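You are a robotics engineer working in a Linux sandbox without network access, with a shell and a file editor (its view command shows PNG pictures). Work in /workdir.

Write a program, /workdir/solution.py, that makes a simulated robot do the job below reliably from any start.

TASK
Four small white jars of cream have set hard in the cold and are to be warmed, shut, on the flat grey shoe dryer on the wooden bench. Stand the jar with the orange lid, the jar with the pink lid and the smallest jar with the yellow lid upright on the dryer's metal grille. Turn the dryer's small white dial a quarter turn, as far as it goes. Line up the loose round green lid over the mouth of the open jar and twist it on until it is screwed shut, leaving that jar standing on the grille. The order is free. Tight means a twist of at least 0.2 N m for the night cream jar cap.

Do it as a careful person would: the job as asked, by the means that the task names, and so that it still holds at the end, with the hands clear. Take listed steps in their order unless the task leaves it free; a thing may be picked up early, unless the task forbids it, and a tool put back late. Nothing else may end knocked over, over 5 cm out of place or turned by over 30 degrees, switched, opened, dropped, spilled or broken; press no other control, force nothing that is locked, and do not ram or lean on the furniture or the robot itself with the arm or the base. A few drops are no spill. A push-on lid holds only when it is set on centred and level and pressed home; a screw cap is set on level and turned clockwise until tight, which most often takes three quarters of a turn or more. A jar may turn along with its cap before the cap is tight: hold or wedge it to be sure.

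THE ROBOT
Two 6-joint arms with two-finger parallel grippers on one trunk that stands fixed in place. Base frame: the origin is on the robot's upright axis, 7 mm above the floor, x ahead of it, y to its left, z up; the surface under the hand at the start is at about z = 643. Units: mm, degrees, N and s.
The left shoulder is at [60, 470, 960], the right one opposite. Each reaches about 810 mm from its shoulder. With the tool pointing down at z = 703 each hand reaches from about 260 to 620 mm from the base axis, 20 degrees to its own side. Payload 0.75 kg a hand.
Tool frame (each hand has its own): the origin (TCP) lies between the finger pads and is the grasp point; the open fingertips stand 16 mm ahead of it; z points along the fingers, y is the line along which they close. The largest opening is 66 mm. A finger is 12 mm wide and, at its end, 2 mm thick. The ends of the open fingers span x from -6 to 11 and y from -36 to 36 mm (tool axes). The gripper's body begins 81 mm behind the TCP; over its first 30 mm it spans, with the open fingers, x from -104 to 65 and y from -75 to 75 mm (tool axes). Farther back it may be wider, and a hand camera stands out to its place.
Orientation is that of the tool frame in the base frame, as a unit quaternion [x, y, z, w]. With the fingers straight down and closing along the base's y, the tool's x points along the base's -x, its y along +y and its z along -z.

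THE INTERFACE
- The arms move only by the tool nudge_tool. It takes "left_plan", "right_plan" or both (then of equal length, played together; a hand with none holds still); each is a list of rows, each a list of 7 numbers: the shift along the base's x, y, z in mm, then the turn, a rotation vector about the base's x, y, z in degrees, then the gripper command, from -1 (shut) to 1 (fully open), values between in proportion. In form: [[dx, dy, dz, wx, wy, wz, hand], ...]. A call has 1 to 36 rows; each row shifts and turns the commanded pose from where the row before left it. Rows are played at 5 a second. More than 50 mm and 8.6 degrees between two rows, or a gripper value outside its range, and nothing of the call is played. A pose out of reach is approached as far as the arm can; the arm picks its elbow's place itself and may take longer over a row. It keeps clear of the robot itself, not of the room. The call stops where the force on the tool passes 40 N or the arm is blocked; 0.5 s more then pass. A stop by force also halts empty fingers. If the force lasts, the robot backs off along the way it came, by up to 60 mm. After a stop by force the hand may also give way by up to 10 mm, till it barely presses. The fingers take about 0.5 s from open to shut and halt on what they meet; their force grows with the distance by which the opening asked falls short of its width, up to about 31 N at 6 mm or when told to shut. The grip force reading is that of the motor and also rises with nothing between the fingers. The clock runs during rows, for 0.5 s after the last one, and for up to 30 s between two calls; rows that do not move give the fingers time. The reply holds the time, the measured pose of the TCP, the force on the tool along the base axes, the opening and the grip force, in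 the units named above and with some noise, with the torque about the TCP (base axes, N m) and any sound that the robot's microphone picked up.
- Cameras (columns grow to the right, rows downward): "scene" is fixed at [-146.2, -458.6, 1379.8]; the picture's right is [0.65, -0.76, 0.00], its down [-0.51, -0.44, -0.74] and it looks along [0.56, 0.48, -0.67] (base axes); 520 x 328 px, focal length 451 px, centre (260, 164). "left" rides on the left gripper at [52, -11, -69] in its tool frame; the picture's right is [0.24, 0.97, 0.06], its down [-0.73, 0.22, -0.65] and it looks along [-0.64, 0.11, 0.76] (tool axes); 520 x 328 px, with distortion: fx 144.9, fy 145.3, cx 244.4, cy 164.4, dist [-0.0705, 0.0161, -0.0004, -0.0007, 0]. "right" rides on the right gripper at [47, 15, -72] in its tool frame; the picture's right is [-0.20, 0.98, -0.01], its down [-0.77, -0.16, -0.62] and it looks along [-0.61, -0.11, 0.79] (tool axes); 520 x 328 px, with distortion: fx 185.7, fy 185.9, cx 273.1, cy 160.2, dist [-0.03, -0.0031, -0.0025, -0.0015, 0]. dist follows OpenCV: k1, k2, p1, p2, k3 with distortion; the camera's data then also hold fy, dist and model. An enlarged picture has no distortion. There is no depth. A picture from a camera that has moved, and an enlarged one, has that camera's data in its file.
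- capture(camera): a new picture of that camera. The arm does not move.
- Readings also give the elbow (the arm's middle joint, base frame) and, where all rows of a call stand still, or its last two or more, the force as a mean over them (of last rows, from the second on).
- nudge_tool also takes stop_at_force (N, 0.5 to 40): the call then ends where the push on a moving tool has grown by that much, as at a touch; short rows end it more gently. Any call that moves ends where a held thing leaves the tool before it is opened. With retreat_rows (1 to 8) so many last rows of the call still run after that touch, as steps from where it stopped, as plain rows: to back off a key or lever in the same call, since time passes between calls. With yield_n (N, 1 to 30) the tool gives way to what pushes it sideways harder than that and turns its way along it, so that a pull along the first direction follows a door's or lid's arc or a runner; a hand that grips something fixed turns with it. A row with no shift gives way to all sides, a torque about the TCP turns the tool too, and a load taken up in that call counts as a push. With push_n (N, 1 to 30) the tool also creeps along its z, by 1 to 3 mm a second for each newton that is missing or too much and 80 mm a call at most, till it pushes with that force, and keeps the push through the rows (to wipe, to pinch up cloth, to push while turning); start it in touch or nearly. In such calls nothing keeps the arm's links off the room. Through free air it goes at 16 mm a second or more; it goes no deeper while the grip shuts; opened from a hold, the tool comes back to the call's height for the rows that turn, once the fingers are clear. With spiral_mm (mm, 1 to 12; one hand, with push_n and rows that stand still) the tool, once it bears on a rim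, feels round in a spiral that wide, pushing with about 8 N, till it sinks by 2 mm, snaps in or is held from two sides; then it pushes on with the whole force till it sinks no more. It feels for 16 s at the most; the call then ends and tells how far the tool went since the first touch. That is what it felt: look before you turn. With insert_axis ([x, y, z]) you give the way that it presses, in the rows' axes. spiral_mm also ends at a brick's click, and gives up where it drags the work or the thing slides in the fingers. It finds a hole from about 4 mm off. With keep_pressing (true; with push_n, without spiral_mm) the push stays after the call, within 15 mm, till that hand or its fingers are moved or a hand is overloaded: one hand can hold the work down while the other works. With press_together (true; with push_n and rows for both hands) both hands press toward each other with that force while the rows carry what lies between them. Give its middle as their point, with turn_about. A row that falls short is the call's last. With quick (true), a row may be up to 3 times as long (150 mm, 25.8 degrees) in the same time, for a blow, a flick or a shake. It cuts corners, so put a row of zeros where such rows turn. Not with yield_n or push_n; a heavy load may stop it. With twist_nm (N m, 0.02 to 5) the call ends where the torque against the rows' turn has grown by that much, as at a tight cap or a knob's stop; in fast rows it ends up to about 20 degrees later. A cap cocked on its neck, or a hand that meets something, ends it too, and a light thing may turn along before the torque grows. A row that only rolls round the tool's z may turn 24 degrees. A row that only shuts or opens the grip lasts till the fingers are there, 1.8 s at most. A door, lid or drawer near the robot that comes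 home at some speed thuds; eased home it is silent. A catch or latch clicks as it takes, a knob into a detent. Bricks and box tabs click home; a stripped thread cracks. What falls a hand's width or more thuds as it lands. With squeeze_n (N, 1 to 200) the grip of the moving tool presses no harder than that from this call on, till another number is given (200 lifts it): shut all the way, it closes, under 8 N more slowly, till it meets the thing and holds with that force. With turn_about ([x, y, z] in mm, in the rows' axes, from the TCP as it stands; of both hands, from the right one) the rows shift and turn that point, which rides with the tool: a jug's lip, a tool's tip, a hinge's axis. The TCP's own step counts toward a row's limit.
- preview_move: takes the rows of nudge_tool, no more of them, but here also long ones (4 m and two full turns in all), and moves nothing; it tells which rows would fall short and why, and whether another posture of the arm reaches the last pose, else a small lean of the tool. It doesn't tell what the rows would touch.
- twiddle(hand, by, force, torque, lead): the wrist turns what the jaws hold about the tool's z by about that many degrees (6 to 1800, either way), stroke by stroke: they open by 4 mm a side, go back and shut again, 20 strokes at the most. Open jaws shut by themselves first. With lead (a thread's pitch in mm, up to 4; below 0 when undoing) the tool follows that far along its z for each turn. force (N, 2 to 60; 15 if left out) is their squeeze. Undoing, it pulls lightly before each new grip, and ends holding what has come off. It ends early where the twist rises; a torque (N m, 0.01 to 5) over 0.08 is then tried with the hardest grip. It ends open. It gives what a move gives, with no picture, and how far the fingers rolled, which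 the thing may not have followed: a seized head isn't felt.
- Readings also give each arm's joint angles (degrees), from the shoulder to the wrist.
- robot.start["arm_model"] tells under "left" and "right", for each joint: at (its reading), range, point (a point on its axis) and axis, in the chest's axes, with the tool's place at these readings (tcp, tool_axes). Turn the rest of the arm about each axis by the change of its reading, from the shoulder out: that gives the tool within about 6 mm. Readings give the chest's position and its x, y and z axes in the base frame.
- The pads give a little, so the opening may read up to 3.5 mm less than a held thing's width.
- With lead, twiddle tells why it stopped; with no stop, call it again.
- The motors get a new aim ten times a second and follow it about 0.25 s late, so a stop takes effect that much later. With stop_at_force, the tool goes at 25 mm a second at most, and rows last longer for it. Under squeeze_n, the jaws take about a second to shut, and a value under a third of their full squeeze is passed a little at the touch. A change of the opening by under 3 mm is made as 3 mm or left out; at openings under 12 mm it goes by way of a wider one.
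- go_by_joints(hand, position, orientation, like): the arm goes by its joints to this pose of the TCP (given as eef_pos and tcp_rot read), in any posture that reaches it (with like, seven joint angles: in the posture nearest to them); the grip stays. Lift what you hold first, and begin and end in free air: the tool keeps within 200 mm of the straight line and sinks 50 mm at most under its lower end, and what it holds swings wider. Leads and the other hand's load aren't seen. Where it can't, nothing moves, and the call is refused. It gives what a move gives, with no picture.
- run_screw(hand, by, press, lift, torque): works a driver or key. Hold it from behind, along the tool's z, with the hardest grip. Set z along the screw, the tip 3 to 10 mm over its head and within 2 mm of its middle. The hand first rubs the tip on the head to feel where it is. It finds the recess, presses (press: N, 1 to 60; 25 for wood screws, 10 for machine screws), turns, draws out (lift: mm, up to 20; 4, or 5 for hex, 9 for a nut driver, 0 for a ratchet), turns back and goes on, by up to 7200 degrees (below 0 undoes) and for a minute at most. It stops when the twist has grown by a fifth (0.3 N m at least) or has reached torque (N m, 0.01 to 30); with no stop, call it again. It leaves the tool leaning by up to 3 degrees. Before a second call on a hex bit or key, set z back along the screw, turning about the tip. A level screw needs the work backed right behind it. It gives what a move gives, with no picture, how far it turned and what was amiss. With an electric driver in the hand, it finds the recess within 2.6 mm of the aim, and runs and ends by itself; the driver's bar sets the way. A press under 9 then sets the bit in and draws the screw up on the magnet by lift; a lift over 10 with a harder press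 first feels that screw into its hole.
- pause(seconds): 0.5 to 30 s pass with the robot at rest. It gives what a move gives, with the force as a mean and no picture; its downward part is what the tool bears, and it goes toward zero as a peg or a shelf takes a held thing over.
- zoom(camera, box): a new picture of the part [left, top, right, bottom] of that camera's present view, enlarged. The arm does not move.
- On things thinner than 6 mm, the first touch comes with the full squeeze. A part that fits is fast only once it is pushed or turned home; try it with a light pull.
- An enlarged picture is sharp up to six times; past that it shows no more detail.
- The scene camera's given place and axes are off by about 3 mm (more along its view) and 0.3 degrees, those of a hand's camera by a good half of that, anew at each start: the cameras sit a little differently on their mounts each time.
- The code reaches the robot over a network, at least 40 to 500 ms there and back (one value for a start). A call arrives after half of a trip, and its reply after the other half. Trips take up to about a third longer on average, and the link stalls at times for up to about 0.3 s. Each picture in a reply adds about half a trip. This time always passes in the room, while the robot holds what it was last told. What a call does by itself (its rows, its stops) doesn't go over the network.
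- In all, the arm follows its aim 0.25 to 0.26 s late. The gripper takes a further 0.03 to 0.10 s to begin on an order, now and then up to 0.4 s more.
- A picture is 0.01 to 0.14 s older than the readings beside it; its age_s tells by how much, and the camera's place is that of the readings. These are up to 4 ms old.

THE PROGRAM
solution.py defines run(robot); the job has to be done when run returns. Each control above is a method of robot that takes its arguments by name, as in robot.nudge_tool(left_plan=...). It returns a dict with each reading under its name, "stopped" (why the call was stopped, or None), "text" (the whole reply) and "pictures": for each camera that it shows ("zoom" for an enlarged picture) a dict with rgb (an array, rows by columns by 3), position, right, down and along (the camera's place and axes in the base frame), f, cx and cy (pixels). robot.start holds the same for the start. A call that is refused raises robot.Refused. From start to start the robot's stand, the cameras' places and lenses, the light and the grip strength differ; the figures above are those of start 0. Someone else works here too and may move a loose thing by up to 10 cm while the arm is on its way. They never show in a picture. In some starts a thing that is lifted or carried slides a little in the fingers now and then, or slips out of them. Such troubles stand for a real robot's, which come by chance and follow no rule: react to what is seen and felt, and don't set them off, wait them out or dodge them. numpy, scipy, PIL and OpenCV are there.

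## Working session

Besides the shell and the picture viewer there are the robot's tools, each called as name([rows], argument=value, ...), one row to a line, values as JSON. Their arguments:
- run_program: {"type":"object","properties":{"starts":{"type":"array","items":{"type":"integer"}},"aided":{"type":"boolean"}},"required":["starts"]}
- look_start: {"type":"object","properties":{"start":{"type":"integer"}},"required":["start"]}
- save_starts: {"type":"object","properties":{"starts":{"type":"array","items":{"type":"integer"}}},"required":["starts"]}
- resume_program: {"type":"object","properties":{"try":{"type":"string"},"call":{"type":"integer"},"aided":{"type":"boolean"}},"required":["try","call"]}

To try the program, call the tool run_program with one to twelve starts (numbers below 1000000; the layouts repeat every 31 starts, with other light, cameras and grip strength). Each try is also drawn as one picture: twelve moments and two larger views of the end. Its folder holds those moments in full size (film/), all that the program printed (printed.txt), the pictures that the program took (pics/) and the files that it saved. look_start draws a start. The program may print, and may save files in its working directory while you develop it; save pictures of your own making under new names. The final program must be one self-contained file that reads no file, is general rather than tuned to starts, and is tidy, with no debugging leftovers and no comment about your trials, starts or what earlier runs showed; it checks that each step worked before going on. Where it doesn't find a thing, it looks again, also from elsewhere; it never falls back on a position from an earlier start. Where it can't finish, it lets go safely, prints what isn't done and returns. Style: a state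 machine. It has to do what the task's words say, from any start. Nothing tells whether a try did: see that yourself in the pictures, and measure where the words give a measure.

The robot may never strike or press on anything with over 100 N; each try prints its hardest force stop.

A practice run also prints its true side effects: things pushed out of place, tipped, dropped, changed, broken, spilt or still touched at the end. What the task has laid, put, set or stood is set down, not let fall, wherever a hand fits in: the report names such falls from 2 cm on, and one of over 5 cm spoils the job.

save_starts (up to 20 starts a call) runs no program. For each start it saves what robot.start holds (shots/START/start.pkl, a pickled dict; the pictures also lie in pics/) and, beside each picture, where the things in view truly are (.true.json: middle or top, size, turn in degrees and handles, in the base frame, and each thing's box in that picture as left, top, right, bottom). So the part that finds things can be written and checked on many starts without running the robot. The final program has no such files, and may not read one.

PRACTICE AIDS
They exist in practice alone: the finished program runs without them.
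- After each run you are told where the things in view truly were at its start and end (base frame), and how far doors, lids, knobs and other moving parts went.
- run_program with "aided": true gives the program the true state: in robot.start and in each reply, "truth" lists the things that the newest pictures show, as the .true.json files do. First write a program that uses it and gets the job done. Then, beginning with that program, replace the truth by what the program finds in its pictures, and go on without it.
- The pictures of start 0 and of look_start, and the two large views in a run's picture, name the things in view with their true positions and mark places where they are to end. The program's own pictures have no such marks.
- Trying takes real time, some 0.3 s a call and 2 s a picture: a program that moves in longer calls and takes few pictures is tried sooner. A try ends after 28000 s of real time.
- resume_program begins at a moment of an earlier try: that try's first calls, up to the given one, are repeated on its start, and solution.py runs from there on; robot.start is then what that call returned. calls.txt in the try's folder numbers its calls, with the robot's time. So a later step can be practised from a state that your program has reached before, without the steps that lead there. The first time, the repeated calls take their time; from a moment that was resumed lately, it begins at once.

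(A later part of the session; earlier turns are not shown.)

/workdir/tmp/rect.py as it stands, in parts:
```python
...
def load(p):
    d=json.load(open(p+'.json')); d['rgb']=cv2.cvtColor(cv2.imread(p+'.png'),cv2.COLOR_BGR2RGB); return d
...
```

View /workdir/tmp/g.png

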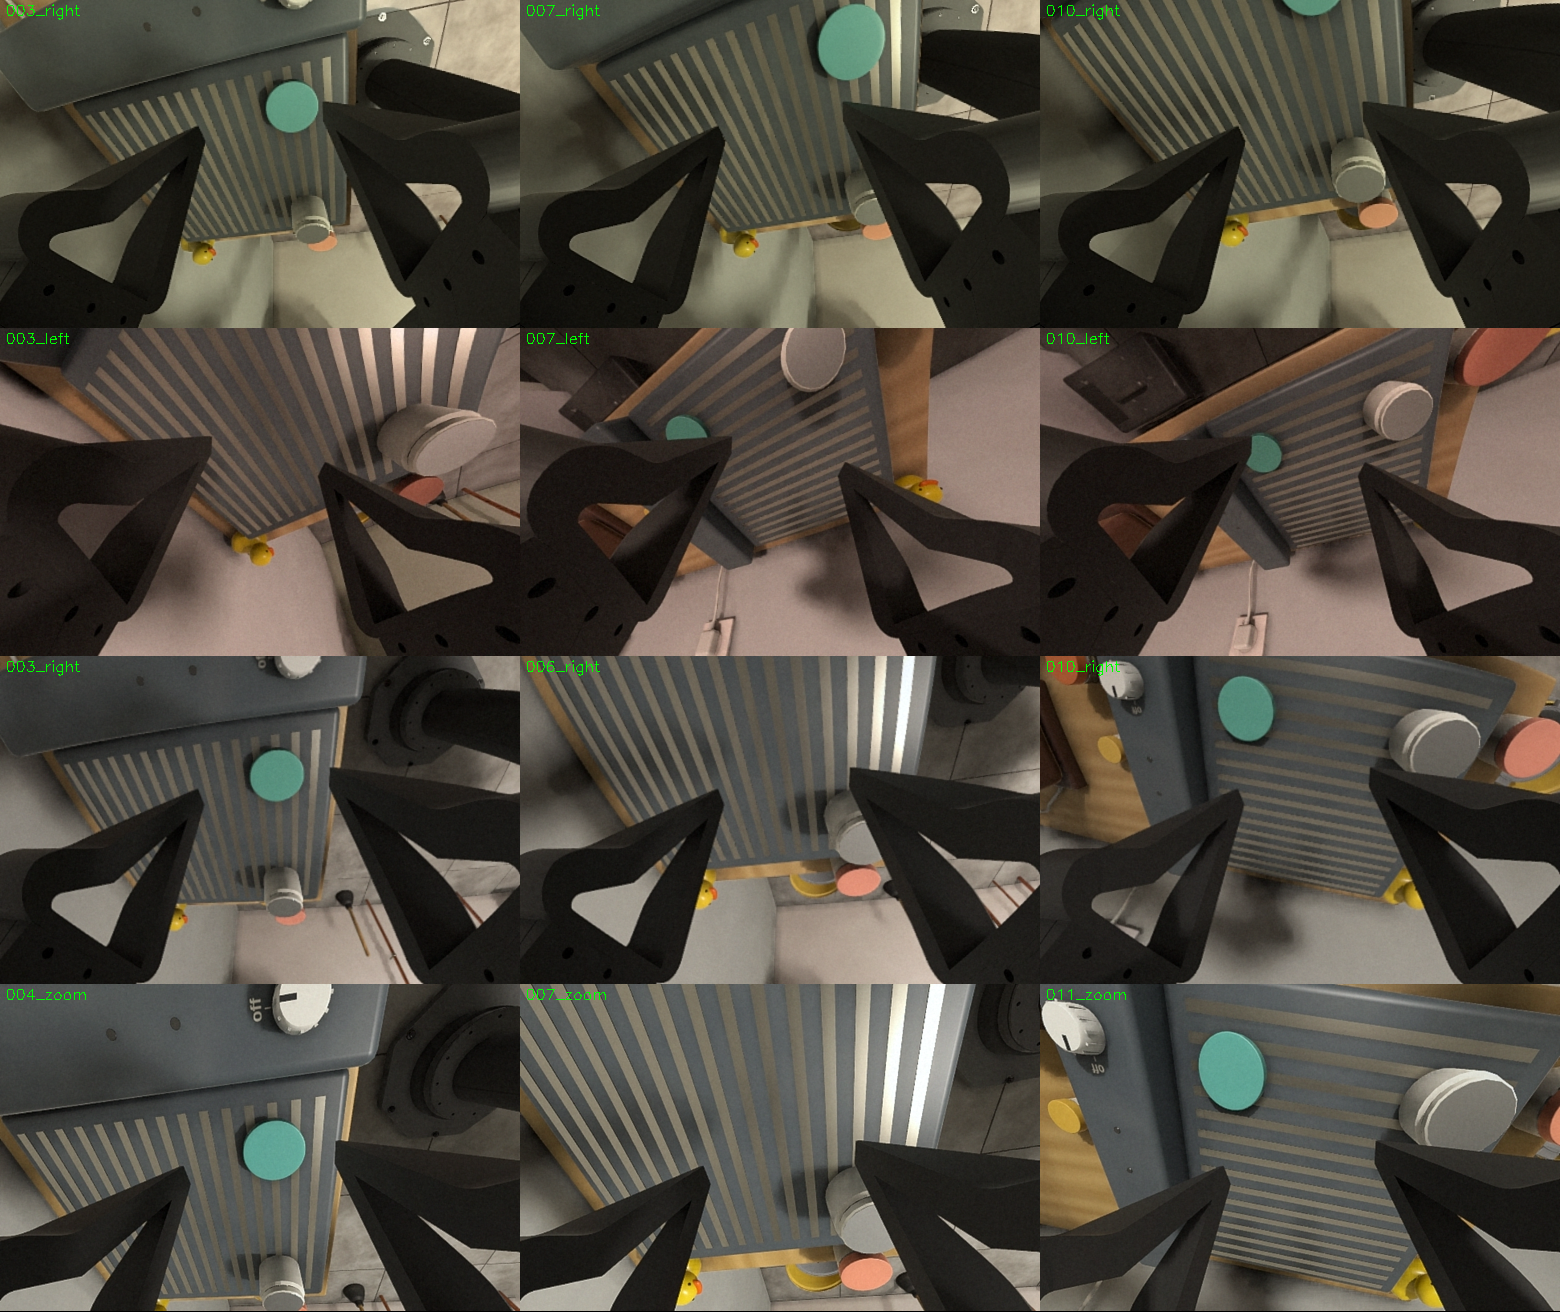

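```bash
mkdir -p /workdir/src; cd /workdir; cat > src/a_vision.py <<'E'
import math

import cv2
import numpy as np
from scipy.optimize import least_squares
from scipy.spatial.transform import Rotation

UP = np.array([0.0, 0.0, 1.0])

SLAT_V = np.arange(-140.0, 141.0, 20.0)
SLAT_PITCH = 20.0
SLAT_HALF_WIDTH = 4.5
SLAT_HALF_LENGTH = 130.0


def unit(v):
    return v / np.linalg.norm(v)


def rot(vector):
    """Rotation matrix of a rotation vector in degrees."""
    return Rotation.from_rotvec(np.asarray(vector, float), degrees=True).as_matrix()


def rotvec(matrix):
    return Rotation.from_matrix(matrix).as_rotvec(degrees=True)


def wrap(degrees):
    return (degrees + 180.0) % 360.0 - 180.0


class Pose:
    """A rigid transform: a place p and axes R."""

    def __init__(self, p, R):
        self.p = np.array(p, float)
        self.R = np.array(R, float)

    def __matmul__(self, other):
        return Pose(self.apply(other.p), self.R @ other.R)

    def inv(self):
        return Pose(-self.R.T @ self.p, self.R.T)

    def apply(self, points):
        return np.asarray(points, float) @ self.R.T + self.p

    def local(self, points):
        return (np.asarray(points, float) - self.p) @ self.R

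    def moved(self, shift=(0, 0, 0), turn=(0, 0, 0), about=None):
        """This pose turned about a point (its own origin by default), then shifted."""
        about = self.p if about is None else np.asarray(about, float)
        Q = rot(turn)
        return Pose(about + Q @ (self.p - about) + shift, Q @ self.R)


class View:
    """A picture with its lens and the camera's pose as it was read."""

    def __init__(self, picture):
        axes = np.column_stack([picture["right"], picture["down"], picture["along"]])
        self.pose = Pose(picture["position"], Rotation.from_matrix(axes).as_matrix())
        self.rgb = np.asarray(picture["rgb"])
        self.height, self.width = self.rgb.shape[:2]
        self.f = np.array([picture["f"], picture.get("fy", picture["f"])], float)
        self.centre = np.array([picture["cx"], picture["cy"]], float)
        self.dist = np.array(picture.get("dist", np.zeros(5)), float)
        self.log = np.log(self.rgb.astype(np.float32) + 6.0)

    def project(self, points, pose):
        """Pixel coordinates of points for a camera at pose; NaN where out of the lens's field."""
        q = pose.local(points)
        depth = np.where(q[..., 2] > 1.0, q[..., 2], np.nan)
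        x, y = q[..., 0] / depth, q[..., 1] / depth
        if self.dist.any():
            k1, k2, p1, p2, k3 = self.dist
            r2 = x * x + y * y
            r2 = np.where(r2 < 4.0, r2, np.nan)
            gain = 1 + r2 * (k1 + r2 * (k2 + r2 * k3))
            x, y = (x * gain + 2 * p1 * x * y + p2 * (r2 + 2 * x * x),
                    y * gain + p1 * (r2 + 2 * y * y) + 2 * p2 * x * y)
        return np.stack([x, y], -1) * self.f + self.centre

    def sample(self, image, points, pose):
        """Values of image at the points' projections; NaN outside the picture."""
        px = np.nan_to_num(self.project(points, pose) - 0.5, nan=-10.0).clip(-10, 1e4)
        grid = px.reshape(-1, px.shape[-2], 2).astype(np.float32)
        out = cv2.remap(image, grid, None, cv2.INTER_LINEAR, borderValue=(np.nan,) * 4)
        return out.reshape(px.shape[:-1] + image.shape[2:])

    def slat_image(self):
        """High where the surface is brighter and warmer, as the slats are against the housing."""
        warm = cv2.GaussianBlur(self.log[..., 0] - self.log[..., 2], (0, 0), 0.7)
        return self.log.mean(2) + 2.0 * warm


def plane_grid(us, vs, z=0.0):
    u, v = np.meshgrid(us, vs)
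    return np.stack([u, v, np.full_like(u, z)], -1)


def stripes(flat, step):
    """The stripes of a flattened picture, with shading and strong edges evened out."""
    seen = np.isfinite(flat).astype(np.float32)
    flat = np.nan_to_num(flat)
    sigma = 0.4 * SLAT_PITCH / step

    def mean(image):
        return cv2.GaussianBlur(image * seen, (0, 0), sigma) / (cv2.GaussianBlur(seen, (0, 0), sigma) + 1e-3)

    band = flat - mean(flat)
    return band / np.sqrt(mean(band * band) + 0.05 ** 2) * seen


def stripe_peak(band, step, max_turn, max_scale):
    """Strength, direction (degrees off the rows' normal) and relative period of the stripes."""
    size = 512
    spectrum = np.abs(np.fft.rfft2(band.T, (size, size)))
    fu = np.fft.fftfreq(size, step)[:, None]
    fv = np.fft.rfftfreq(size, step)[None, :]
    period = 1.0 / (np.hypot(fu, fv) * SLAT_PITCH + 1e-9)
    turn = np.degrees(np.arctan2(-fu, fv))
    spectrum[(np.abs(turn) > max_turn) | (np.abs(period - 1) > max_scale)] = 0
    i = np.unravel_index(spectrum.argmax(), spectrum.shape)
    return spectrum[i], turn[i], period[i]


def slat_template(us, vs):
    u, v = np.meshgrid(us, vs)
    inside = (np.abs(u) <= SLAT_HALF_LENGTH) & (np.abs(v) <= SLAT_V[-1] + 0.75 * SLAT_PITCH)
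    return (np.cos(2 * np.pi * v / SLAT_PITCH) * inside).astype(np.float32)


def coarse_grille(view, pose, pivot, max_tilt):
    """Camera pose in the dryer's frame to within a few mm, from a guess that is degrees off."""
    image, step = view.slat_image(), 2.5
    span = np.arange(-170.0, 171.0, step)
    grid = plane_grid(span, span)

    def trial(tilt):
        band = stripes(view.sample(image, grid, pose.moved(turn=[*tilt, 0], about=pivot)), step)
        return stripe_peak(band, step, 12.0, 0.15)

    tilt = np.zeros(2)
    for reach, count in ((max_tilt, 7), (max_tilt / 4, 5), (max_tilt / 12, 3)):
        offsets = np.linspace(-reach, reach, count)
        tilts = [tilt + (a, b) for a in offsets for b in offsets]
        tilt = max(tilts, key=lambda t: trial(t)[0])
    _, turn, period = trial(tilt)
    pose = pose.moved(turn=[*tilt, -turn], about=pivot)
    return pose.moved(shift=[0, 0, pose.p[2] * (1 / period - 1)])


def slat_phase(view, pose):
    """The pose shifted across the slats so that the stripes fall on them."""
    us, vs = np.arange(-130.0, 131.0, 2.5), np.arange(-150.0, 151.0, 2.5)
    band = stripes(view.sample(view.slat_image(), plane_grid(us, vs), pose), 2.5)
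    phase = np.angle(band.sum(1) @ np.exp(2j * np.pi * vs / SLAT_PITCH))
    return pose.moved(shift=[0, -phase * SLAT_PITCH / (2 * np.pi), 0])


def best_match(profiles, template, step):
    """Offset from the middle, correlation and contrast of template's best match in each profile."""
    template = template - template.mean()
    template /= np.linalg.norm(template)
    windows = np.lib.stride_tricks.sliding_window_view(profiles, len(template), -1)
    gain = windows @ template
    spread = windows.std(-1) * math.sqrt(len(template))
    match = np.nan_to_num(gain / (spread + 0.01), nan=-1.0)
    i = match.argmax(-1)[..., None].clip(1, match.shape[-1] - 2)
    a, b, c = (np.take_along_axis(match, i + k, -1)[..., 0] for k in (-1, 0, 1))
    is_peak = (b >= a) & (b >= c) & (a > -1) & (c > -1)
    fraction = (0.5 * (a - c) / np.minimum(a - 2 * b + c, -1e-9)).clip(-1, 1)
    offset = (i[..., 0] + fraction - (match.shape[-1] - 1) / 2) * step
    contrast = np.nan_to_num(np.take_along_axis(gain, i, -1)[..., 0]) / math.sqrt(len(template))
    return offset, np.where(is_peak, b, -1.0), contrast


def slat_marks(view, image, pose, reach, end_reach):
    """Points seen on the slats' middle lines and ends: (points, axis measured, true value)."""
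    step = 0.5
    us = np.arange(-115.0, 116.0, 10.0)
    t = np.arange(-13 - reach, 13.01 + reach, step)
    u, v, du, dv = np.meshgrid(us, SLAT_V, np.linspace(-4, 4, 5), t, indexing="ij")
    profiles = view.sample(image, np.stack([u + du, v + dv, 0 * u], -1), pose).mean(2)
    t = np.arange(-13, 13.01, step)
    offset, match, contrast = best_match(profiles, np.clip(SLAT_HALF_WIDTH - np.abs(t), -1, 1), step)
    good = (match > 0.8) & (contrast > 0.03)
    u, v = u[:, :, 0, 0][good], v[:, :, 0, 0][good]
    lines = np.column_stack([u, v + offset[good], 0 * u, np.ones_like(u), v])

    t = np.arange(-10 - end_reach, 10.01 + end_reach, step)
    across = np.array([-11, -9, -2.5, -1, 1, 2.5, 9, 11])
    side, v, dv, du = np.meshgrid([-1.0, 1.0], SLAT_V, across, t, indexing="ij")
    values = view.sample(image, np.stack([side * (SLAT_HALF_LENGTH + du), v + dv, 0 * v], -1), pose)
    profiles = np.einsum("ijkl,k->ijl", values, np.where(np.abs(across) < 5, 0.25, -0.25))
    offset, match, contrast = best_match(profiles, np.clip(-np.arange(-10, 10.01, step), -1, 1), step)
    outside = (side[:, :, 0] * 0 + t > offset[..., None] + 3) & (t < offset[..., None] + 10)
    rest = np.abs(np.nansum(profiles * outside, -1)) / np.maximum(outside.sum(-1), 1)
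    good = (match > 0.8) & (contrast > 0.03) & (rest < 0.7 * contrast)
    side, v = side[:, :, 0, 0][good], v[:, :, 0, 0][good]
    ends = np.column_stack([side * (SLAT_HALF_LENGTH + offset[good]), v, 0 * v, 0 * v, side * SLAT_HALF_LENGTH])
    return lines, ends


def fit_grille(view, pose, pivot, shift_sd=30.0, turn_sd=10.0):
    """Refine the camera's pose in the dryer's frame on the slats. Returns pose and marks used."""
    image, guess, x = view.slat_image(), pose, np.zeros(6)
    prior = np.array([shift_sd] * 3 + [turn_sd] * 3)
    for reach, end_reach, soft in ((6, 4, 1.0), (5, 20, 1.0), (3, 6, 0.5), (2, 2, 0.3)):
        lines, ends = slat_marks(view, image, pose, reach, end_reach)
        marks = np.vstack([lines, ends])
        if len(lines) < 25:
            return None
        rays = pose.local(marks[:, :3])
        axis, rows = marks[:, 3].astype(int), np.arange(len(marks))
        weight = np.clip(np.median(np.linalg.norm(rays, axis=1)) / np.linalg.norm(rays, axis=1), 0.3, 2.0)

        def misses(x):
            camera = guess.moved(x[:3], x[3:], pivot)
            d = rays @ camera.R.T
            hits = camera.p - d * (camera.p[2] / d[:, 2:])
            return (hits[rows, axis] - marks[:, 4]) * weight

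        x = least_squares(lambda x: np.r_[misses(x), 0.3 * x / prior], x, loss="cauchy", f_scale=soft).x
        pose = guess.moved(x[:3], x[3:], pivot)
    close = np.abs(misses(x)) < 1.0
    return pose, lines[close[:len(lines)]], ends[close[len(lines):]], misses(x)
E
cat > tmp/ev1.py <<'E'
import sys,pickle,time; sys.path.insert(0,'src')
from a_vision import *
np.set_printoptions(precision=1,suppress=True,linewidth=200)
out={}
for s in [0,5,8]:
    log=pickle.load(open(f'runs/005_start{s}/log.pkl','rb')); h=log[0]['h']
    g=[t for t in log[0]['start']['truth'] if t['name']=='shoe dryer grille'][0]
    D=Pose(g['top'],rot([0,0,g['yaw']]))
    print('start',s); out[s]=[]
    for e in log[2:]:
        r=e['read']; T=Pose(r[h+'_eef_pos'],Rotation.from_quat(r[h+'_tcp_rot']).as_matrix())
        o=''
        for k in ['cap','zoom']:
            v=View(e[k]); c0=D.inv()@v.pose; piv=D.local(T.p); t0=time.time()
            c=slat_phase(v,coarse_grille(v,c0,piv,8.0)); res=fit_grille(v,c,piv)
            if res is None: o+=' FAIL'; continue
            c,l,en,m=res
            Tt=D@c@v.pose.inv()@T
            o+=f" | {Tt.p-T.p} {rotvec(Tt.R@T.R.T)} n={len(l)},{len(en)} {np.median(np.abs(m)):.2f}"
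            if k=='zoom': out[s].append((r,T,Tt))
        print(np.array(r[h+'_joint angles'])[[0,1,3,4,5,6]].round(0),o,f'{time.time()-t0:.1f}s')
pickle.dump(out,open('tmp/ev1.pkl','wb'))
E
python3 tmp/ev1.py
```

```text
start 0
[ 38.  33.  88.   1.  60. -54.]  | [-1.5  0.4 -0.4] [-3.4 -1.9  2.9] n=232,23 0.08 | [-1.3 -0.  -0.5] [-3.3 -1.9  2.9] n=236,23 0.06 0.5s
[ 41.  44.  69.   0.  67. -46.]  | [-1.7  0.1 -0.5] [-3.5 -2.2  2.4] n=241,18 0.08 | [-1.6 -0.1 -0.4] [-3.4 -2.2  2.4] n=242,19 0.04 0.4s
[ 49.  48.  63.  -1.  70. -38.]  | [-1.4  0.  -1. ] [-3.3 -2.7  2.2] n=220,9 0.06 | [-1.5  0.2 -1.1] [-3.2 -2.7  2.2] n=225,8 0.04 0.5s
[39. 44. 69. -2. 69. 36.]  | [-2.   0.5  0.5] [-3.6 -1.9  2.4] n=138,12 0.08 | [-2.2  0.3  0.5] [-3.6 -2.   2.4] n=121,11 0.04 0.4s
[ 45.  50.  59.   2.  72. -24.]  | [-2.1 -0.4 -1.4] [-3.5 -2.5  2.1] n=254,15 0.08 | [-2.1 -0.3 -1.4] [-3.4 -2.5  2. ] n=259,16 0.05 0.4s
[ 38.  46.  70.   1.  66. -55.]  | [-1.8  0.3 -0.2] [-3.5 -2.   2.6] n=226,24 0.07 | [-1.7  0.  -0.3] [-3.4 -2.   2.6] n=227,25 0.05 0.4s
[47. 53. 44. -3. 86. 57.]  | [-1.8  0.2  0.7] [-3.5 -2.3  1.2] n=191,14 0.07 | [-2.3  0.3  0.4] [-3.5 -2.5  1.2] n=199,17 0.04 0.4s
[38. 46. 62. -0. 74. 50.]  | [-2.1  0.2 -0.1] [-3.7 -1.8  2.1] n=144,13 0.05 | [-2.6  0.1 -0.4] [-3.7 -2.   2. ] n=128,11 0.03 0.4s
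[ 42.  38.  83.   3.  63. -59.]  | [-1.5 -0.4 -1. ] [-3.3 -2.2  2.9] n=218,18 0.06 | [-1.2 -0.7 -1.1] [-3.1 -2.1  2.9] n=206,15 0.06 0.5s
[37. 52. 48. -3. 80. 37.]  | [-2.5  0.5  0.4] [-3.8 -2.   1.5] n=132,11 0.07 | [-3.1  0.   0.3] [-3.8 -2.2  1.5] n=123,10 0.03 0.4s
[ 41.  38.  85.   1.  59. -23.]  | [-1.6 -0.1 -0.5] [-3.3 -1.9  3. ] n=235,15 0.09 | [-1.6 -0.4 -0.5] [-3.3 -2.   2.9] n=242,14 0.05 0.4s
[ 50.  35.  82.   2.  65. -69.]  | [-0.9 -0.2 -1.2] [-3.1 -2.6  2.6] n=213,3 0.05 | [-0.7  0.1 -1.2] [-3.  -2.6  2.6] n=187,4 0.04 0.4s
[37. 56. 39. -3. 88. 41.]  | [-3.1  0.2  0.3] [-3.8 -2.1  1.1] n=138,13 0.05 | [-3.7  0.1  0.3] [-3.8 -2.2  1.1] n=142,10 0.03 0.4s
[44. 35. 82. -1. 65. 71.]  | [-1.5  0.1 -0.4] [-3.3 -2.2  2.6] n=163,15 0.07 | [-1.8 -0.3 -0.6] [-3.3 -2.2  2.6] n=139,14 0.04 0.4s
start 5
[-16.  39.  78.  -1.  63.  72.]  | [-3.5 -0.1  0.5] [ 0.2 -0.6 -1.6] n=212,10 0.07 | [-3.5 -0.1  0.6] [ 0.4 -0.5 -1.7] n=216,11 0.06 0.4s
[-18.  20. 102.   1.  59. -15.]  | [ 0.4 -0.8  0.4] [ 0.1 -0.6 -1.6] n=253,11 0.08 | [ 0.  -0.9  0.3] [ 0.2 -0.8 -1.6] n=254,15 0.05 0.4s
[ -5.  14. 112.  -0.  54.   6.]  | [-0.9 -0.6  0.1] [ 0.1 -0.8 -1.7] n=250,17 0.08 | [-1.  -0.7  0.6] [ 0.1 -0.8 -1.7] n=254,19 0.06 0.5s
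[-20.  30.  92.   0.  58.  -7.]  | [-0.1 -0.8  0.4] [ 0.3 -0.7 -1.7] n=199,9 0.07 | [-0.4 -0.7  0.6] [ 0.3 -0.8 -1.7] n=200,13 0.05 0.5s
[-23.  21. 111.   0.  49. -38.]  | [ 0.4 -1.6  0.2] [ 0.2 -0.7 -1.7] n=229,9 0.11 | [ 0.3 -1.8  0.5] [ 0.3 -0.7 -1.6] n=231,9 0.06 0.5s
[-3. 27. 94. -2. 61. 78.]  | [-4.5  0.6  0.4] [-0.1 -0.6 -1.7] n=252,15 0.09 | [-4.4  0.7  0.6] [-0.  -0.6 -1.7] n=253,15 0.06 0.5s
[ -4.  44.  64.   1.  74. -36.]  | [-0.3 -4.4  0.3] [ 0.1 -0.8 -1.6] n=96,15 0.05 | [-0.5 -4.3  0.4] [ 0.  -0.9 -1.7] n=99,15 0.04 0.5s
[-26.  34.  84.   1.  63. -62.]  | [ 0.2 -3.6  0.2] [ 0.3 -0.8 -1.7] n=242,7 0.10 | [ 0.2 -3.5  0.2] [ 0.3 -0.9 -1.7] n=245,7 0.09 0.5s
[-12.  35.  75.  -2.  72.  68.]  | [-3.5  0.4  0.4] [ 0.1 -0.6 -1.7] n=250,14 0.07 | [-3.7  0.4  0.6] [ 0.2 -0.6 -1.7] n=262,14 0.06 0.5s
[-27.  22. 106.   0.  55. -70.]  | [ 0.3 -3.4  0.2] [ 0.2 -0.7 -1.7] n=236,15 0.10 | [ 0.1 -3.4  0.2] [ 0.2 -0.8 -1.7] n=239,18 0.08 0.4s
[-13.  36.  77.  -1.  67. -38.]  | [ 0.  -3.8  0.5] [ 0.3 -0.8 -1.7] n=190,9 0.08 | [-0.2 -3.6  0.6] [ 0.2 -1.  -1.7] n=198,11 0.07 0.5s
[-4. 36. 81. -1. 66. 41.]  | [-2.2  0.   0.1] [-0.  -0.7 -1.7] n=224,16 0.08 | [-2.1 -0.2  0.3] [ 0.1 -0.7 -1.7] n=227,16 0.05 0.5s
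[-25.  26.  92.  -0.  61.  46.]  | [-2.3  1.1  0.7] [ 0.2 -0.4 -1.7] n=162,15 0.06 | [-2.6  0.7  0.7] [ 0.5 -0.5 -1.6] n=168,12 0.06 0.5s
[-25.  30.  91.   2.  61. -68.]  | [ 0.4 -3.5  0.4] [ 0.3 -0.8 -1.7] n=246,8 0.11 | [ 0.3 -3.3  0.5] [ 0.2 -0.9 -1.7] n=249,9 0.07 0.5s
start 8
[ -2.  24. 102.   1.  55. -53.]  | [-1.2  0.9  1.4] [-1.1  2.   3.1] n=207,20 0.10 | [-1.   0.7  1.3] [-1.   2.   3.1] n=209,21 0.07 0.4s
[  7.  47.  65.   0.  68. -40.]  | [-1.3 -1.3  1.8] [-1.4  1.9  2.9] n=195,7 0.06 | [-0.9 -1.2  1.7] [-1.4  1.9  2.8] n=203,8 0.04 0.4s
[ 8. 36. 78. -1. 68. 32.]  | [-4.6 -0.7  1.9] [-1.6  2.2  2.8] n=251,10 0.08 | [-4.8 -1.   2. ] [-1.6  2.1  2.8] n=267,9 0.05 0.4s
[12. 34. 83. -1. 63. 48.]  | [-4.8 -1.1  1.7] [-1.7  2.1  2.9] n=281,11 0.17 | [-5.  -1.1  1.6] [-1.8  2.   2.9] n=287,12 0.12 0.4s
[ 1. 34. 84. -0. 61. 55.]  | [-6.   1.5  1.4] [-1.4  2.3  3. ] n=171,18 0.07 | [-6.1  1.5  1.4] [-1.4  2.3  3. ] n=174,12 0.04 0.4s
[ -5.  32.  94.   2.  57. -22.]  | [-3.   0.6  1.7] [-0.9  2.2  3.2] n=229,16 0.08 | [-3.1  0.4  1.7] [-0.9  2.1  3.1] n=210,11 0.06 0.4s
[-1. 32. 78. -3. 72. 75.]  | [-6.1  3.   2. ] [-1.4  2.5  2.7] n=157,15 0.07 | [  8.9 -10.1   2. ] [-1.4  2.5  2.7] n=158,14 0.04 0.4s
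[  5.  41.  76.   1.  64. -23.]  | [-2.4 -1.3  1.7] [-1.5  1.8  3. ] n=238,16 0.08 | [-2.  -1.4  1.8] [-1.4  1.9  3. ] n=239,15 0.05 0.5s
[ -3.  36.  86.   1.  60. -55.]  | [-1.2  0.7  1.5] [-1.   2.1  3.1] n=230,23 0.09 | [-1.   0.4  1.3] [-0.9  2.   3.1] n=229,25 0.06 0.5s
[ 6. 40. 66. -2. 77. 58.]  | [-6.   0.1  2.6] [-1.5  2.3  2.7] n=207,16 0.09 | [-6.   0.5  2.5] [-1.6  2.3  2.6] n=224,19 0.05 0.5s
[-3. 35. 79.  0. 67. 49.]  | [-6.2  2.   1.9] [-1.2  2.4  3. ] n=156,16 0.06 | [-6.5  2.2  1.8] [-1.3  2.3  2.9] n=148,12 0.04 0.5s
[  3.  28.  98.   3.  57. -60.]  | [-0.8  0.7  1.2] [-1.1  1.9  3.2] n=197,16 0.06 | [-0.7  0.4  1. ] [-1.   1.9  3.2] n=175,13 0.04 0.4s
[-5. 39. 71. -3. 71. 38.]  | [-6.2  2.1  2.5] [-1.3  2.4  2.7] n=148,12 0.06 | [-6.5  1.4  2.5] [-1.2  2.4  2.8] n=135,11 0.04 0.4s
[  1.  29.  98.   1.  55. -22.]  | [-2.4 -0.2  1.5] [-1.2  2.1  3.1] n=221,19 0.11 | [-2.3 -0.4  1.5] [-1.1  2.1  3.1] n=204,13 0.08 0.4s
```

```bash
cd /workdir; cat > tmp/kin.py <<'E'
import sys,pickle; sys.path.insert(0,'src')
from a_vision import *
np.set_printoptions(precision=1,suppress=True,linewidth=200)
class Chain:
    def __init__(s,model,chest):
        k=[i for i,a in enumerate(model['axis']) if np.linalg.norm(a)>0.5]; s.k=k
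        s.at=np.array(model['at'])[k]; s.range=np.array(model['range'])[k]
        s.pt=chest.apply(np.array(model['point'])[k]); s.ax=np.array([unit(chest.R@model['axis'][i]) for i in k])
        s.tool=chest@Pose(model['tcp'],Rotation.from_matrix(np.array(model['tool_axes']).T).as_matrix())
    def fk(s,q):
        T=Pose([0,0,0],np.eye(3)); P=[];A=[]
        Rs=rot(s.ax*(q-s.at)[:,None])
        for i in range(6):
            P.append(T.apply(s.pt[i])); A.append(T.R@s.ax[i])
            T=T@Pose(s.pt[i]-Rs[i]@s.pt[i],Rs[i])
        T=T@s.tool; P=np.array(P);A=np.array(A)
        J=np.vstack([np.cross(A,T.p-P).T*np.pi/180,A.T])
        return T,J
    def ik(s,T,q):
        for _ in range(30):
            F,J=s.fk(q); e=np.r_[T.p-F.p,rotvec(T.R@F.R.T)]
            q=q+np.clip(np.linalg.solve(J,e),-20,20)
        return q
if __name__=='__main__':
  DOWN=np.diag([-1.,1,-1])
  for s in [5,8]:
    log=pickle.load(open(f'runs/005_start{s}/log.pkl','rb')); h=log[0]['h']; st=log[0]['start']
    ch=Chain(st['arm_model'][h],Pose(st['chest position'],np.array(st['chest axes']).T))
    g=[t for t in st['truth'] if t['name']=='shoe dryer grille'][0]; G=np.array(g['top']); RG=rot([0,0,g['yaw']])
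    sh={'left':np.array([60,470,960.]),'right':np.array([60,-470,960.])}
    rng=np.random.default_rng(1)
    def TT(r): return Pose(r[h+'_eef_pos'],Rotation.from_quat(r[h+'_tcp_rot']).as_matrix())
    prev=TT(st); cmd=TT(st); qp=np.array(st[h+'_joint angles'])[ch.k]
    for e in log[2:]:
        while 1:
            p=G+RG@[rng.uniform(-110,130),rng.uniform(-130,40),rng.uniform(100,170)]
            if np.linalg.norm((p-sh[h])[:2])<570: break
        az=np.degrees(np.arctan2(*(p-sh[h])[1::-1])); R=rot([0,0,az+rng.uniform(-80,80)])@DOWN
        cmd=Pose(cmd.p+p-prev.p,R@prev.R.T@cmd.R)
        r=e['read']; T=TT(r); q=np.array(r[h+'_joint angles'])[ch.k]
        F,J=ch.fk(q); qc=ch.ik(cmd,q); qm=ch.ik(T,q)
        w=np.r_[np.array(r[h+'_mean force'])/1000*180/np.pi,r[h+'_moment']]
        tau=J.T@w
        print('fk',(F.p-T.p),'move',(q-qp).round(0),'cmd-q',np.array2string(qc-qm,precision=2),'tau',np.array2string(tau,precision=2), 'cmd-p',cmd.p-T.p)
        prev=T; qp=q
E
python3 tmp/kin.py
```

```text
fk [-0.6  0.  -0.5] move [-24.  38. -38.  -1.  -0.  65.] cmd-q [-0.37  0.29 -1.14  0.97  0.26 -0.24] tau [0.02 1.99 5.85 0.15 3.39 0.03] cmd-p [4.8 1.6 2.7]
fk [ 0.  -0.2  0.1] move [ -1. -19.  24.   2.  -4. -87.] cmd-q [-0.16 -1.46  0.15 -0.13  0.13 -0.13] tau [ 0.3   0.02 -4.86  0.07 -3.15 -0.  ] cmd-p [0.5 1.8 9.7]
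fk [-0.2  0.3  0.1] move [12. -6.  9. -1. -5. 20.] cmd-q [ 0.23 -1.09 -0.15 -0.2   0.29  0.57] tau [-0.17 -0.18 -4.68 -0.18 -2.59 -0.04] cmd-p [ 1.8 -0.8  7.8]
fk [-0.3  0.1 -0.1] move [-15.  16. -20.   1.   3. -13.] cmd-q [-0.05  0.12 -0.86 -0.32  0.64  0.26] tau [ 0.23  1.6   5.2  -0.07  3.04 -0.07] cmd-p [2.2 2.2 2.9]
fk [ 0.1 -0.2 -0.2] move [ -3.  -8.  20.   0.  -9. -30.] cmd-q [-0.21 -1.3  -0.34 -0.61  0.07 -0.11] tau [ 0.13  0.12 -4.4   0.07 -2.47  0.02] cmd-p [ 3.8  4.8 10. ]
fk [-0.1  0.2  0.1] move [ 20.   5. -17.  -3.  13. 116.] cmd-q [-0.44 -0.08 -0.3   0.92 -0.4  -0.74] tau [-0.36  1.52  4.97 -0.05  3.04 -0.02] cmd-p [3.3 0.7 1.8]
fk [-0.5  0.2  0.1] move [  -1.   17.  -30.    3.   13. -114.] cmd-q [-0.14 -0.35 -0.2  -0.54  0.05 -0.09] tau [0.1  2.56 6.46 0.02 4.17 0.06] cmd-p [1.3 3.2 4.2]
fk [ 0.1 -0.1  0.2] move [-22. -10.  21.  -0. -11. -26.] cmd-q [ 0.08 -2.58  0.52 -0.94 -0.31  0.62] tau [ 0.06 -0.58 -5.69  0.06 -3.65 -0.  ] cmd-p [ 2.1  3.6 19.1]
fk [-0.3 -0.1  0.4] move [ 15.   0.  -9.  -3.   9. 130.] cmd-q [-0.6  -0.38  0.08  0.98 -0.19 -0.41] tau [-0.18  2.09  6.01 -0.01  3.53 -0.03] cmd-p [0.3 2.  2.7]
fk [-0.6 -0.2 -0.5] move [ -15.  -13.   30.    3.  -17. -138.] cmd-q [-0.24 -1.97  0.71 -1.08 -0.7   0.5 ] tau [ 0.04 -0.11 -4.67  0.06 -2.81  0.05] cmd-p [-0.4  5.1 10.7]
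fk [-0.3 -0.3 -0.1] move [ 14.  13. -29.  -2.  11.  32.] cmd-q [ 0.37 -0.25 -0.52 -0.95  0.62  0.83] tau [ 0.    1.88  5.61  0.15  3.35 -0.  ] cmd-p [1.2 0.1 4.8]
fk [-0.   0.1  0. ] move [ 9.  0.  5.  0. -1. 79.] cmd-q [-0.42 -1.88  0.19  0.67 -0.09 -0.35] tau [-0.07 -0.72 -5.59 -0.25 -3.58 -0.11] cmd-p [ 3.   1.6 14.9]
fk [-0.3  0.2  0.1] move [-21.  -9.  11.   1.  -4.   5.] cmd-q [-0.73 -1.44 -0.38  0.93  0.05 -0.74] tau [ 0.33 -0.2  -5.27 -0.01 -3.26 -0.07] cmd-p [ 2.8  4.6 13.2]
fk [-0.4 -0.5 -0.5] move [  -0.    4.   -1.    3.   -0. -115.] cmd-q [ 0.25  0.27 -0.51 -0.96 -0.23  0.26] tau [-0.29  0.79  4.22  0.02  2.52  0.12] cmd-p [ 2.6  2.3 -0. ]
fk [-0.1  0.6  0.2] move [-15.  41. -19.   1. -21. -66.] cmd-q [ 0.26 -0.14 -0.4  -0.68 -0.13  0.87] tau [ 0.27  0.87  4.31 -0.03  2.8  -0.04] cmd-p [ 3.4 -0.2  2.7]
fk [-0.  -0.2 -0.4] move [  8.  23. -37.  -1.  14.  13.] cmd-q [ 0.36  0.14 -0.88 -0.79 -0.05  0.66] tau [-0.22  1.63  4.55 -0.11  3.28 -0.01] cmd-p [4.4 1.4 3. ]
fk [-0.1 -0.4 -0.3] move [  1. -11.  13.  -1.  -0.  73.] cmd-q [-0.   -2.25 -0.14  0.02  0.53 -0.03] tau [-0.28  0.03 -5.   -0.02 -4.13  0.01] cmd-p [ 3.   0.4 20.1]
fk [-0.2  0.3 -0.3] move [ 4. -2.  6.  0. -5. 16.] cmd-q [-0.1  -2.15 -0.02  0.41  0.02 -0.01] tau [-0.3  -0.13 -5.11 -0.28 -3.49 -0.07] cmd-p [ 4.1  1.3 18.3]
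fk [-0.1 -0.3 -0.1] move [-11.   0.   1.   0.  -2.   7.] cmd-q [-0.32 -1.21 -0.08  0.77 -0.29 -0.45] tau [ 0.08  1.74  2.65 -0.16  1.19 -0.1 ] cmd-p [ 4.  -0.3 10.7]
fk [-0.1  0.1  0.1] move [ -6.  -3.  10.   3.  -5. -77.] cmd-q [-0.06 -2.08  0.01 -0.3  -0.01  0.21] tau [ 0.03  0.15 -4.68  0.06 -3.    0.  ] cmd-p [ 5.  -1.8 16.2]
fk [-0.2 -0.4 -0.1] move [  5.   0. -16.  -5.  15.  97.] cmd-q [-0.02 -0.02 -0.58  0.47  0.14 -0.08] tau [-0.48  1.39  5.03 -0.    3.06  0.03] cmd-p [2.5 1.3 3. ]
fk [ 0.1 -0.4 -0.3] move [  6.   9.  -2.   3.  -8. -98.] cmd-q [ 0.35  0.22 -1.12 -0.41  0.35  0.46] tau [-0.2   1.45  5.17 -0.26  3.35 -0.04] cmd-p [4.5 2.3 3.2]
fk [-0.2  0.3 -0.2] move [ -8.  -5.  10.  -0.  -4. -32.] cmd-q [ 0.23 -2.36  0.31 -0.86 -0.43  0.91] tau [ 0.34  0.   -4.97  0.05 -3.35 -0.02] cmd-p [ 5.3 -0.9 18.1]
fk [-0.   0.6  0.2] move [  9.   4. -21.  -3.  17. 112.] cmd-q [-0.02 -0.26 -0.53  0.61  0.09  0.09] tau [-0.23  1.86  5.59 -0.15  3.72 -0.08] cmd-p [2.4 2.2 4.9]
fk [-0.2  0.4 -0.2] move [ -9.  -5.  14.   3. -10.  -8.] cmd-q [ 0.03 -2.46  0.37  0.23 -0.18 -0.15] tau [ 0.12 -0.18 -4.99 -0.07 -3.5   0.01] cmd-p [ 3.   0.9 19.3]
fk [-0.1  0.   0.2] move [   6.   -7.   18.    3.  -10. -109.] cmd-q [ 0.51 -1.97  0.28 -0.76 -0.57  0.77] tau [-0.45  0.26 -4.55 -0.19 -2.91 -0.06] cmd-p [ 4.6  1.8 13.5]
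fk [-0.1  0.1 -0.3] move [ -7.  11. -26.  -6.  14.  98.] cmd-q [-0.45 -0.09 -0.55  0.39  0.31  0.18] tau [0.   1.81 5.4  0.22 3.37 0.04] cmd-p [ 1.7 -2.9  3.5]
fk [-0.1 -0.1 -0.1] move [  6. -10.  26.   3. -16. -60.] cmd-q [ 0.2  -1.9   0.17 -0.11 -0.19 -0.08] tau [-0.23  0.28 -4.42 -0.17 -2.82 -0.02] cmd-p [ 4.2  1.3 13.7]
```

```bash
cd /workdir; sed -i 's/prev=TT(st); cmd=TT(st);/prev=TT(st); cmd=Pose(TT(st).p,DOWN); print(rotvec(cmd.R@prev.R.T), ch.ik(cmd,ch.at)-ch.at);/' tmp/kin.py; sed -i "s/print('fk',(F.p-T.p),'move'/print('move'/; s/'tau',np.array2string(tau,precision=2), //" tmp/kin.py; python3 tmp/kin.py
```

```text
[-0.1 -1.   0.1] [-0.  -0.6  0.8  0.  -1.3  0. ]
move [-24.  38. -38.  -1.  -0.  65.] cmd-q [ 0.01  0.02 -0.62 -0.1  -0.4   0.73] cmd-p [4.8 1.6 2.7]
move [ -1. -19.  24.   2.  -4. -87.] cmd-q [-0.34 -2.    1.02  0.3  -1.16 -0.43] cmd-p [0.5 1.8 9.7]
move [12. -6.  9. -1. -5. 20.] cmd-q [ 0.23 -1.65  0.71 -0.21 -1.05  0.69] cmd-p [ 1.8 -0.8  7.8]
move [-15.  16. -20.   1.   3. -13.] cmd-q [-0.15 -0.44  0.16 -0.03 -0.83  0.11] cmd-p [2.2 2.2 2.9]
move [ -3.  -8.  20.   0.  -9. -30.] cmd-q [-0.58 -1.67  0.29  0.37 -0.94 -1.02] cmd-p [ 3.8  4.8 10. ]
move [ 20.   5. -17.  -3.  13. 116.] cmd-q [ 0.   -0.27  0.04 -0.2  -0.87  0.37] cmd-p [3.3 0.7 1.8]
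move [  -1.   17.  -30.    3.   13. -114.] cmd-q [-0.4  -0.95  0.93  0.19 -1.24 -0.45] cmd-p [1.3 3.2 4.2]
move [-22. -10.  21.  -0. -11. -26.] cmd-q [-0.33 -2.81  0.94  0.16 -0.88 -0.18] cmd-p [ 2.1  3.6 19.1]
move [ 15.   0.  -9.  -3.   9. 130.] cmd-q [-0.23 -0.72  0.7   0.03 -0.94  0.38] cmd-p [0.3 2.  2.7]
move [ -15.  -13.   30.    3.  -17. -138.] cmd-q [-0.74 -2.1   0.93  0.15 -1.04 -0.61] cmd-p [-0.4  5.1 10.7]
move [ 14.  13. -29.  -2.  11.  32.] cmd-q [ 0.08 -0.74  0.37 -0.16 -0.53  0.35] cmd-p [1.2 0.1 4.8]
move [ 9.  0.  5.  0. -1. 79.] cmd-q [-0.18 -2.41  1.15  0.01 -1.37  0.29] cmd-p [ 3.   1.6 14.9]
move [-21.  -9.  11.   1.  -4.   5.] cmd-q [-0.43 -1.9   0.41  0.16 -1.08  0.05] cmd-p [ 2.8  4.6 13.2]
move [  -0.    4.   -1.    3.   -0. -115.] cmd-q [-0.18  0.11 -0.21  0.18 -0.63 -0.62] cmd-p [ 2.6  2.3 -0. ]
[ 0.1 -0.5  0. ] [ 0.  -0.4  0.3 -0.1 -0.4 -0. ]
move [-15.  41. -19.   1. -21. -66.] cmd-q [ 0.05 -0.24 -0.23 -0.15 -0.39  0.35] cmd-p [ 3.4 -0.2  2.7]
move [  8.  23. -37.  -1.  14.  13.] cmd-q [ 0.22 -0.07 -0.47 -0.37 -0.52  0.37] cmd-p [4.4 1.4 3. ]
move [  1. -11.  13.  -1.  -0.  73.] cmd-q [ 0.06 -2.54  0.39 -0.14 -0.15  0.09] cmd-p [ 3.   0.4 20.1]
move [ 4. -2.  6.  0. -5. 16.] cmd-q [ 0.01 -2.39  0.42  0.11 -0.57  0.24] cmd-p [ 4.1  1.3 18.3]
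move [-11.   0.   1.   0.  -2.   7.] cmd-q [-0.2  -1.42  0.32  0.41 -0.83 -0.14] cmd-p [ 4.  -0.3 10.7]
move [ -6.  -3.  10.   3.  -5. -77.] cmd-q [-0.18 -2.29  0.39  0.04 -0.56 -0.1 ] cmd-p [ 5.  -1.8 16.2]
move [  5.   0. -16.  -5.  15.  97.] cmd-q [ 0.14 -0.18 -0.3   0.04 -0.21  0.23] cmd-p [2.5 1.3 3. ]
move [  6.   9.  -2.   3.  -8. -98.] cmd-q [ 0.24 -0.03 -0.65 -0.1  -0.25  0.21] cmd-p [4.5 2.3 3.2]
move [ -8.  -5.  10.  -0.  -4. -32.] cmd-q [ 0.04 -2.46  0.5  -0.34 -0.69  0.47] cmd-p [ 5.3 -0.9 18.1]
move [  9.   4. -21.  -3.  17. 112.] cmd-q [ 0.11 -0.52 -0.04  0.28 -0.47  0.29] cmd-p [2.4 2.2 4.9]
move [ -9.  -5.  14.   3. -10.  -8.] cmd-q [ 0.15 -2.7   0.81 -0.06 -0.76  0.08] cmd-p [ 3.   0.9 19.3]
move [   6.   -7.   18.    3.  -10. -109.] cmd-q [ 0.3  -2.05  0.42 -0.22 -0.77  0.26] cmd-p [ 4.6  1.8 13.5]
move [ -7.  11. -26.  -6.  14.  98.] cmd-q [-0.38 -0.4   0.01  0.18 -0.38  0.33] cmd-p [ 1.7 -2.9  3.5]
move [  6. -10.  26.   3. -16. -60.] cmd-q [ 0.07 -2.1   0.53  0.24 -0.73 -0.41] cmd-p [ 4.2  1.3 13.7]
```

```bash
cd /workdir; cat > src/b_arm.py <<'E'


DOWN = np.diag([-1.0, 1.0, -1.0])
JOINT_PLAY = np.array([0.15, 0.7, 0.3, 0.12, 0.2, 0.3])
OPEN, SHUT = 1.0, -1.0


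class Chain:
    """Forward and inverse kinematics of one arm, in the base frame."""

    def __init__(self, model, chest):
        self.used = [i for i, axis in enumerate(model["axis"]) if np.linalg.norm(axis) > 0.5]
        self.at = np.array(model["at"], float)[self.used]
        self.limits = np.array(model["range"], float)[self.used]
        self.points = chest.apply(np.array(model["point"])[self.used])
        self.axes = np.array([unit(chest.R @ model["axis"][i]) for i in self.used])
        axes = Rotation.from_matrix(np.array(model["tool_axes"]).T).as_matrix()
        self.tool = chest @ Pose(model["tcp"], axes)
        self.shoulder = self.points[1]

    def forward(self, q):
        """The tool's pose and the Jacobian (mm and degrees for each degree)."""
        R, p = np.eye(3), np.zeros(3)
        points, axes = np.empty((6, 3)), np.empty((6, 3))
        for i, turn in enumerate(rot(self.axes * (q - self.at)[:, None])):
            points[i], axes[i] = R @ self.points[i] + p, R @ self.axes[i]
            R = R @ turn
            p = points[i] - R @ self.points[i]
        tool = Pose(p, R) @ self.tool
        return tool, np.vstack([np.radians(np.cross(axes, tool.p - points)).T, axes.T])

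    def inverse(self, target, q):
        """Joint angles near q that give the target, or None where there are none."""
        scale = np.array([1.0, 1.0, 1.0, 4.0, 4.0, 4.0])
        for _ in range(40):
            tool, J = self.forward(q)
            miss = np.r_[target.p - tool.p, rotvec(target.R @ tool.R.T)] * scale
            if np.abs(miss).max() < 0.02:
                return q
            J = J * scale[:, None]
            step = np.linalg.solve(J.T @ J + 0.01 * np.eye(6), J.T @ miss)
            q = q + step * min(1.0, 25.0 / np.abs(step).max())
        return None


class Arm:
    """One arm: its readings, its true pose, and moves that allow for the play in its joints."""

    def __init__(self, robot, name, readings):
        self.robot, self.name, self.readings = robot, name, readings
        chest = Pose(readings["chest position"], np.array(readings["chest axes"]).T)
        self.chain = Chain(robot.start["arm_model"][name], chest)
        self.lag = np.zeros(6)
        self.grip = OPEN
        self.shift_error, self.turn_error = np.zeros(3), np.eye(3)
        self.mount = self.read_pose().inv() @ View(robot.start["pictures"][name]).pose

    def read(self, key):
        return np.array(self.readings[f"{self.name}_{key}"], float)

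    def joints(self):
        return self.read("joint angles")[self.chain.used]

    def read_pose(self):
        return Pose(self.read("eef_pos"), Rotation.from_quat(self.read("tcp_rot")).as_matrix())

    def pose(self):
        """Where the tool truly is, as far as the camera has told."""
        read = self.read_pose()
        return Pose(read.p + self.shift_error, self.turn_error @ read.R)

    def as_read(self, pose):
        return Pose(pose.p - self.shift_error, self.turn_error.T @ pose.R)

    def correct(self, pose):
        read = self.read_pose()
        self.shift_error, self.turn_error = pose.p - read.p, pose.R @ read.R.T

    def play(self, rows, **options):
        """Play rows of shift and turn with the present grip; returns the reply."""
        plan = [[float(x) for x in row] + [float(self.grip)] for row in rows]
        reply = self.robot.nudge_tool(**{f"{self.name}_plan": plan}, **options)
        self.readings.update(reply)
        return reply

    def set_grip(self, grip, rows=3, **options):
        self.grip = grip
        return self.play([np.zeros(6)] * rows, **options)

    def glide(self, target, step=35.0, turn_step=8.0, **options):
        """Go along a straight line to a true pose. Returns why it stopped, or None."""
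        start, goal = self.read_pose(), self.as_read(target)
        shift, turn = goal.p - start.p, rotvec(goal.R @ start.R.T)
        count = int(max(np.linalg.norm(shift) / step, np.linalg.norm(turn) / turn_step)) + 1
        q = begin = self.chain.inverse(start, self.joints())
        lag, anchor = self.lag.copy(), begin.copy()
        command = self.chain.forward(q + lag)[0]
        rows = []
        for k in range(1, count + 1):
            q = self.chain.inverse(start.moved(shift * k / count, turn * k / count), q)
            if q is None:
                return "out of reach"
            moving = np.abs(q - anchor) > 0.06
            lag[moving] = (np.sign(q - anchor) * JOINT_PLAY)[moving]
            anchor[moving] = q[moving]
            pose = self.chain.forward(q + lag)[0]
            row = np.r_[pose.p - command.p, rotvec(pose.R @ command.R.T)]
            parts = int(max(np.linalg.norm(row[:3]) / 49.0, np.linalg.norm(row[3:]) / 8.5)) + 1
            rows += [row / parts] * parts
            command = pose
        rows.append(np.zeros(6))
        for i in range(0, len(rows), 36):
            stopped = self.play(rows[i:i + 36], **options)["stopped"]
            if stopped:
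                self.lag = np.zeros(6)
                return stopped
        self.lag = lag
        return None

    def settle(self, target, tolerance=0.8, tries=5):
        """Take up what is left of the way to a true pose. Returns the distance that remains."""
        for _ in range(tries):
            now = self.pose()
            if np.linalg.norm(now.p - target.p) < tolerance and np.linalg.norm(rotvec(now.R @ target.R.T)) < tolerance:
                break
            if self.glide(target):
                break
        return np.linalg.norm(self.pose().p - target.p)
E
cat > src/x_dev.py <<'E'


import pickle, time
np.set_printoptions(precision=1,suppress=True,linewidth=200)
LOG=open('log.txt','w')
def log(*a): print(*a,file=LOG,flush=True)
def zoom_on(robot,arm,points,pad=8):
    v=View(robot.start['pictures'][arm.name]) if not hasattr(arm,'lens') else arm.lens
    px=v.project(np.array(points,float),arm.pose()@arm.mount)
    lo=np.nanmin(px,0)-pad; hi=np.nanmax(px,0)+pad
    box=[int(max(lo[0],0)),int(max(lo[1],0)),int(min(hi[0],520)),int(min(hi[1],328))]
    r=robot.zoom(camera=arm.name,box=box)
    return r['pictures']['zoom']
def register(robot,arm,D,first=False):
    p=robot.capture(camera=arm.name)['pictures'][arm.name]; v=View(p)
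    T=arm.pose(); c=D.inv()@T@arm.mount; piv=D.local(T.p)
    if first: c=slat_phase(v,coarse_grille(v,c,piv,8.0))
    res=fit_grille(v,c,piv,3.0 if not first else 10,3.0)
    if res is None: log('no grille'); return
    new=D@res[0]@arm.mount.inv()
    log('register',len(res[1]),len(res[2]),new.p-T.p,rotvec(new.R@T.R.T))
    arm.correct(new)
def azim(arm,p):
    d=p-arm.chain.shoulder; return math.degrees(math.atan2(d[1],d[0]))
def down(p,yaw): return Pose(p,rot([0,0,yaw])@DOWN)
def cube(p,r): return np.array(p)+r*np.array([[a,b,c] for a in(-1,1) for b in(-1,1) for c in(-1,1)])
def go(arm,T,**k):
    s=arm.glide(T,**k); e0=arm.pose().p-T.p
    if s: log('stopped',s); return s
    t0=arm.readings['t']; arm.settle(T)
    log('go',T.p,'first',e0,'left',arm.pose().p-T.p,rotvec(arm.pose().R@T.R.T),'dt',round(arm.readings['t']-t0,1))
E
cat > tmp/main.py <<'E'
def run(robot):
    rd=dict(robot.start); arms={h:Arm(robot,h,rd) for h in('left','right')}
    T={t['name']:t for t in robot.start['truth']}
    g=T['shoe dryer grille']; D=Pose(g['top'],rot([0,0,g['yaw']]))
    arm=min(arms.values(),key=lambda a:np.linalg.norm(a.chain.shoulder-D.p))
    p=D.apply([40,-60,120]); go(arm,down(p,azim(arm,p))); register(robot,arm,D,True)
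    out=[]
    for gr in (1,0,-1):
        arm.set_grip(gr,5); w=float(arm.read('width'))
        for sgn in ((-1,1) if gr>-1 else (1,)):
            out.append((w,arm.read_pose(),zoom_on(robot,arm,arm.pose().apply(cube([0,sgn*w/2,8],14)))))
    arm.set_grip(1,4)
    for n,dz in (('night cream jar',27),('shoe dryer dial',9),('night cream jar cap',6)):
        c=np.array(T[n]['centre'])+[0,0,dz]
        p=c+[0,0,50]; go(arm,down(p,azim(arm,p))); register(robot,arm,D)
        zoom_on(robot,arm,cube(c,30))
E
cat > tmp/mk.sh <<'E'
#!/bin/bash
cd /workdir; cat src/a_vision.py src/b_arm.py src/x_dev.py ${1:-tmp/main.py} > solution.py
E
chmod +x tmp/mk.sh; tmp/mk.sh
```

```text
(no output)
```

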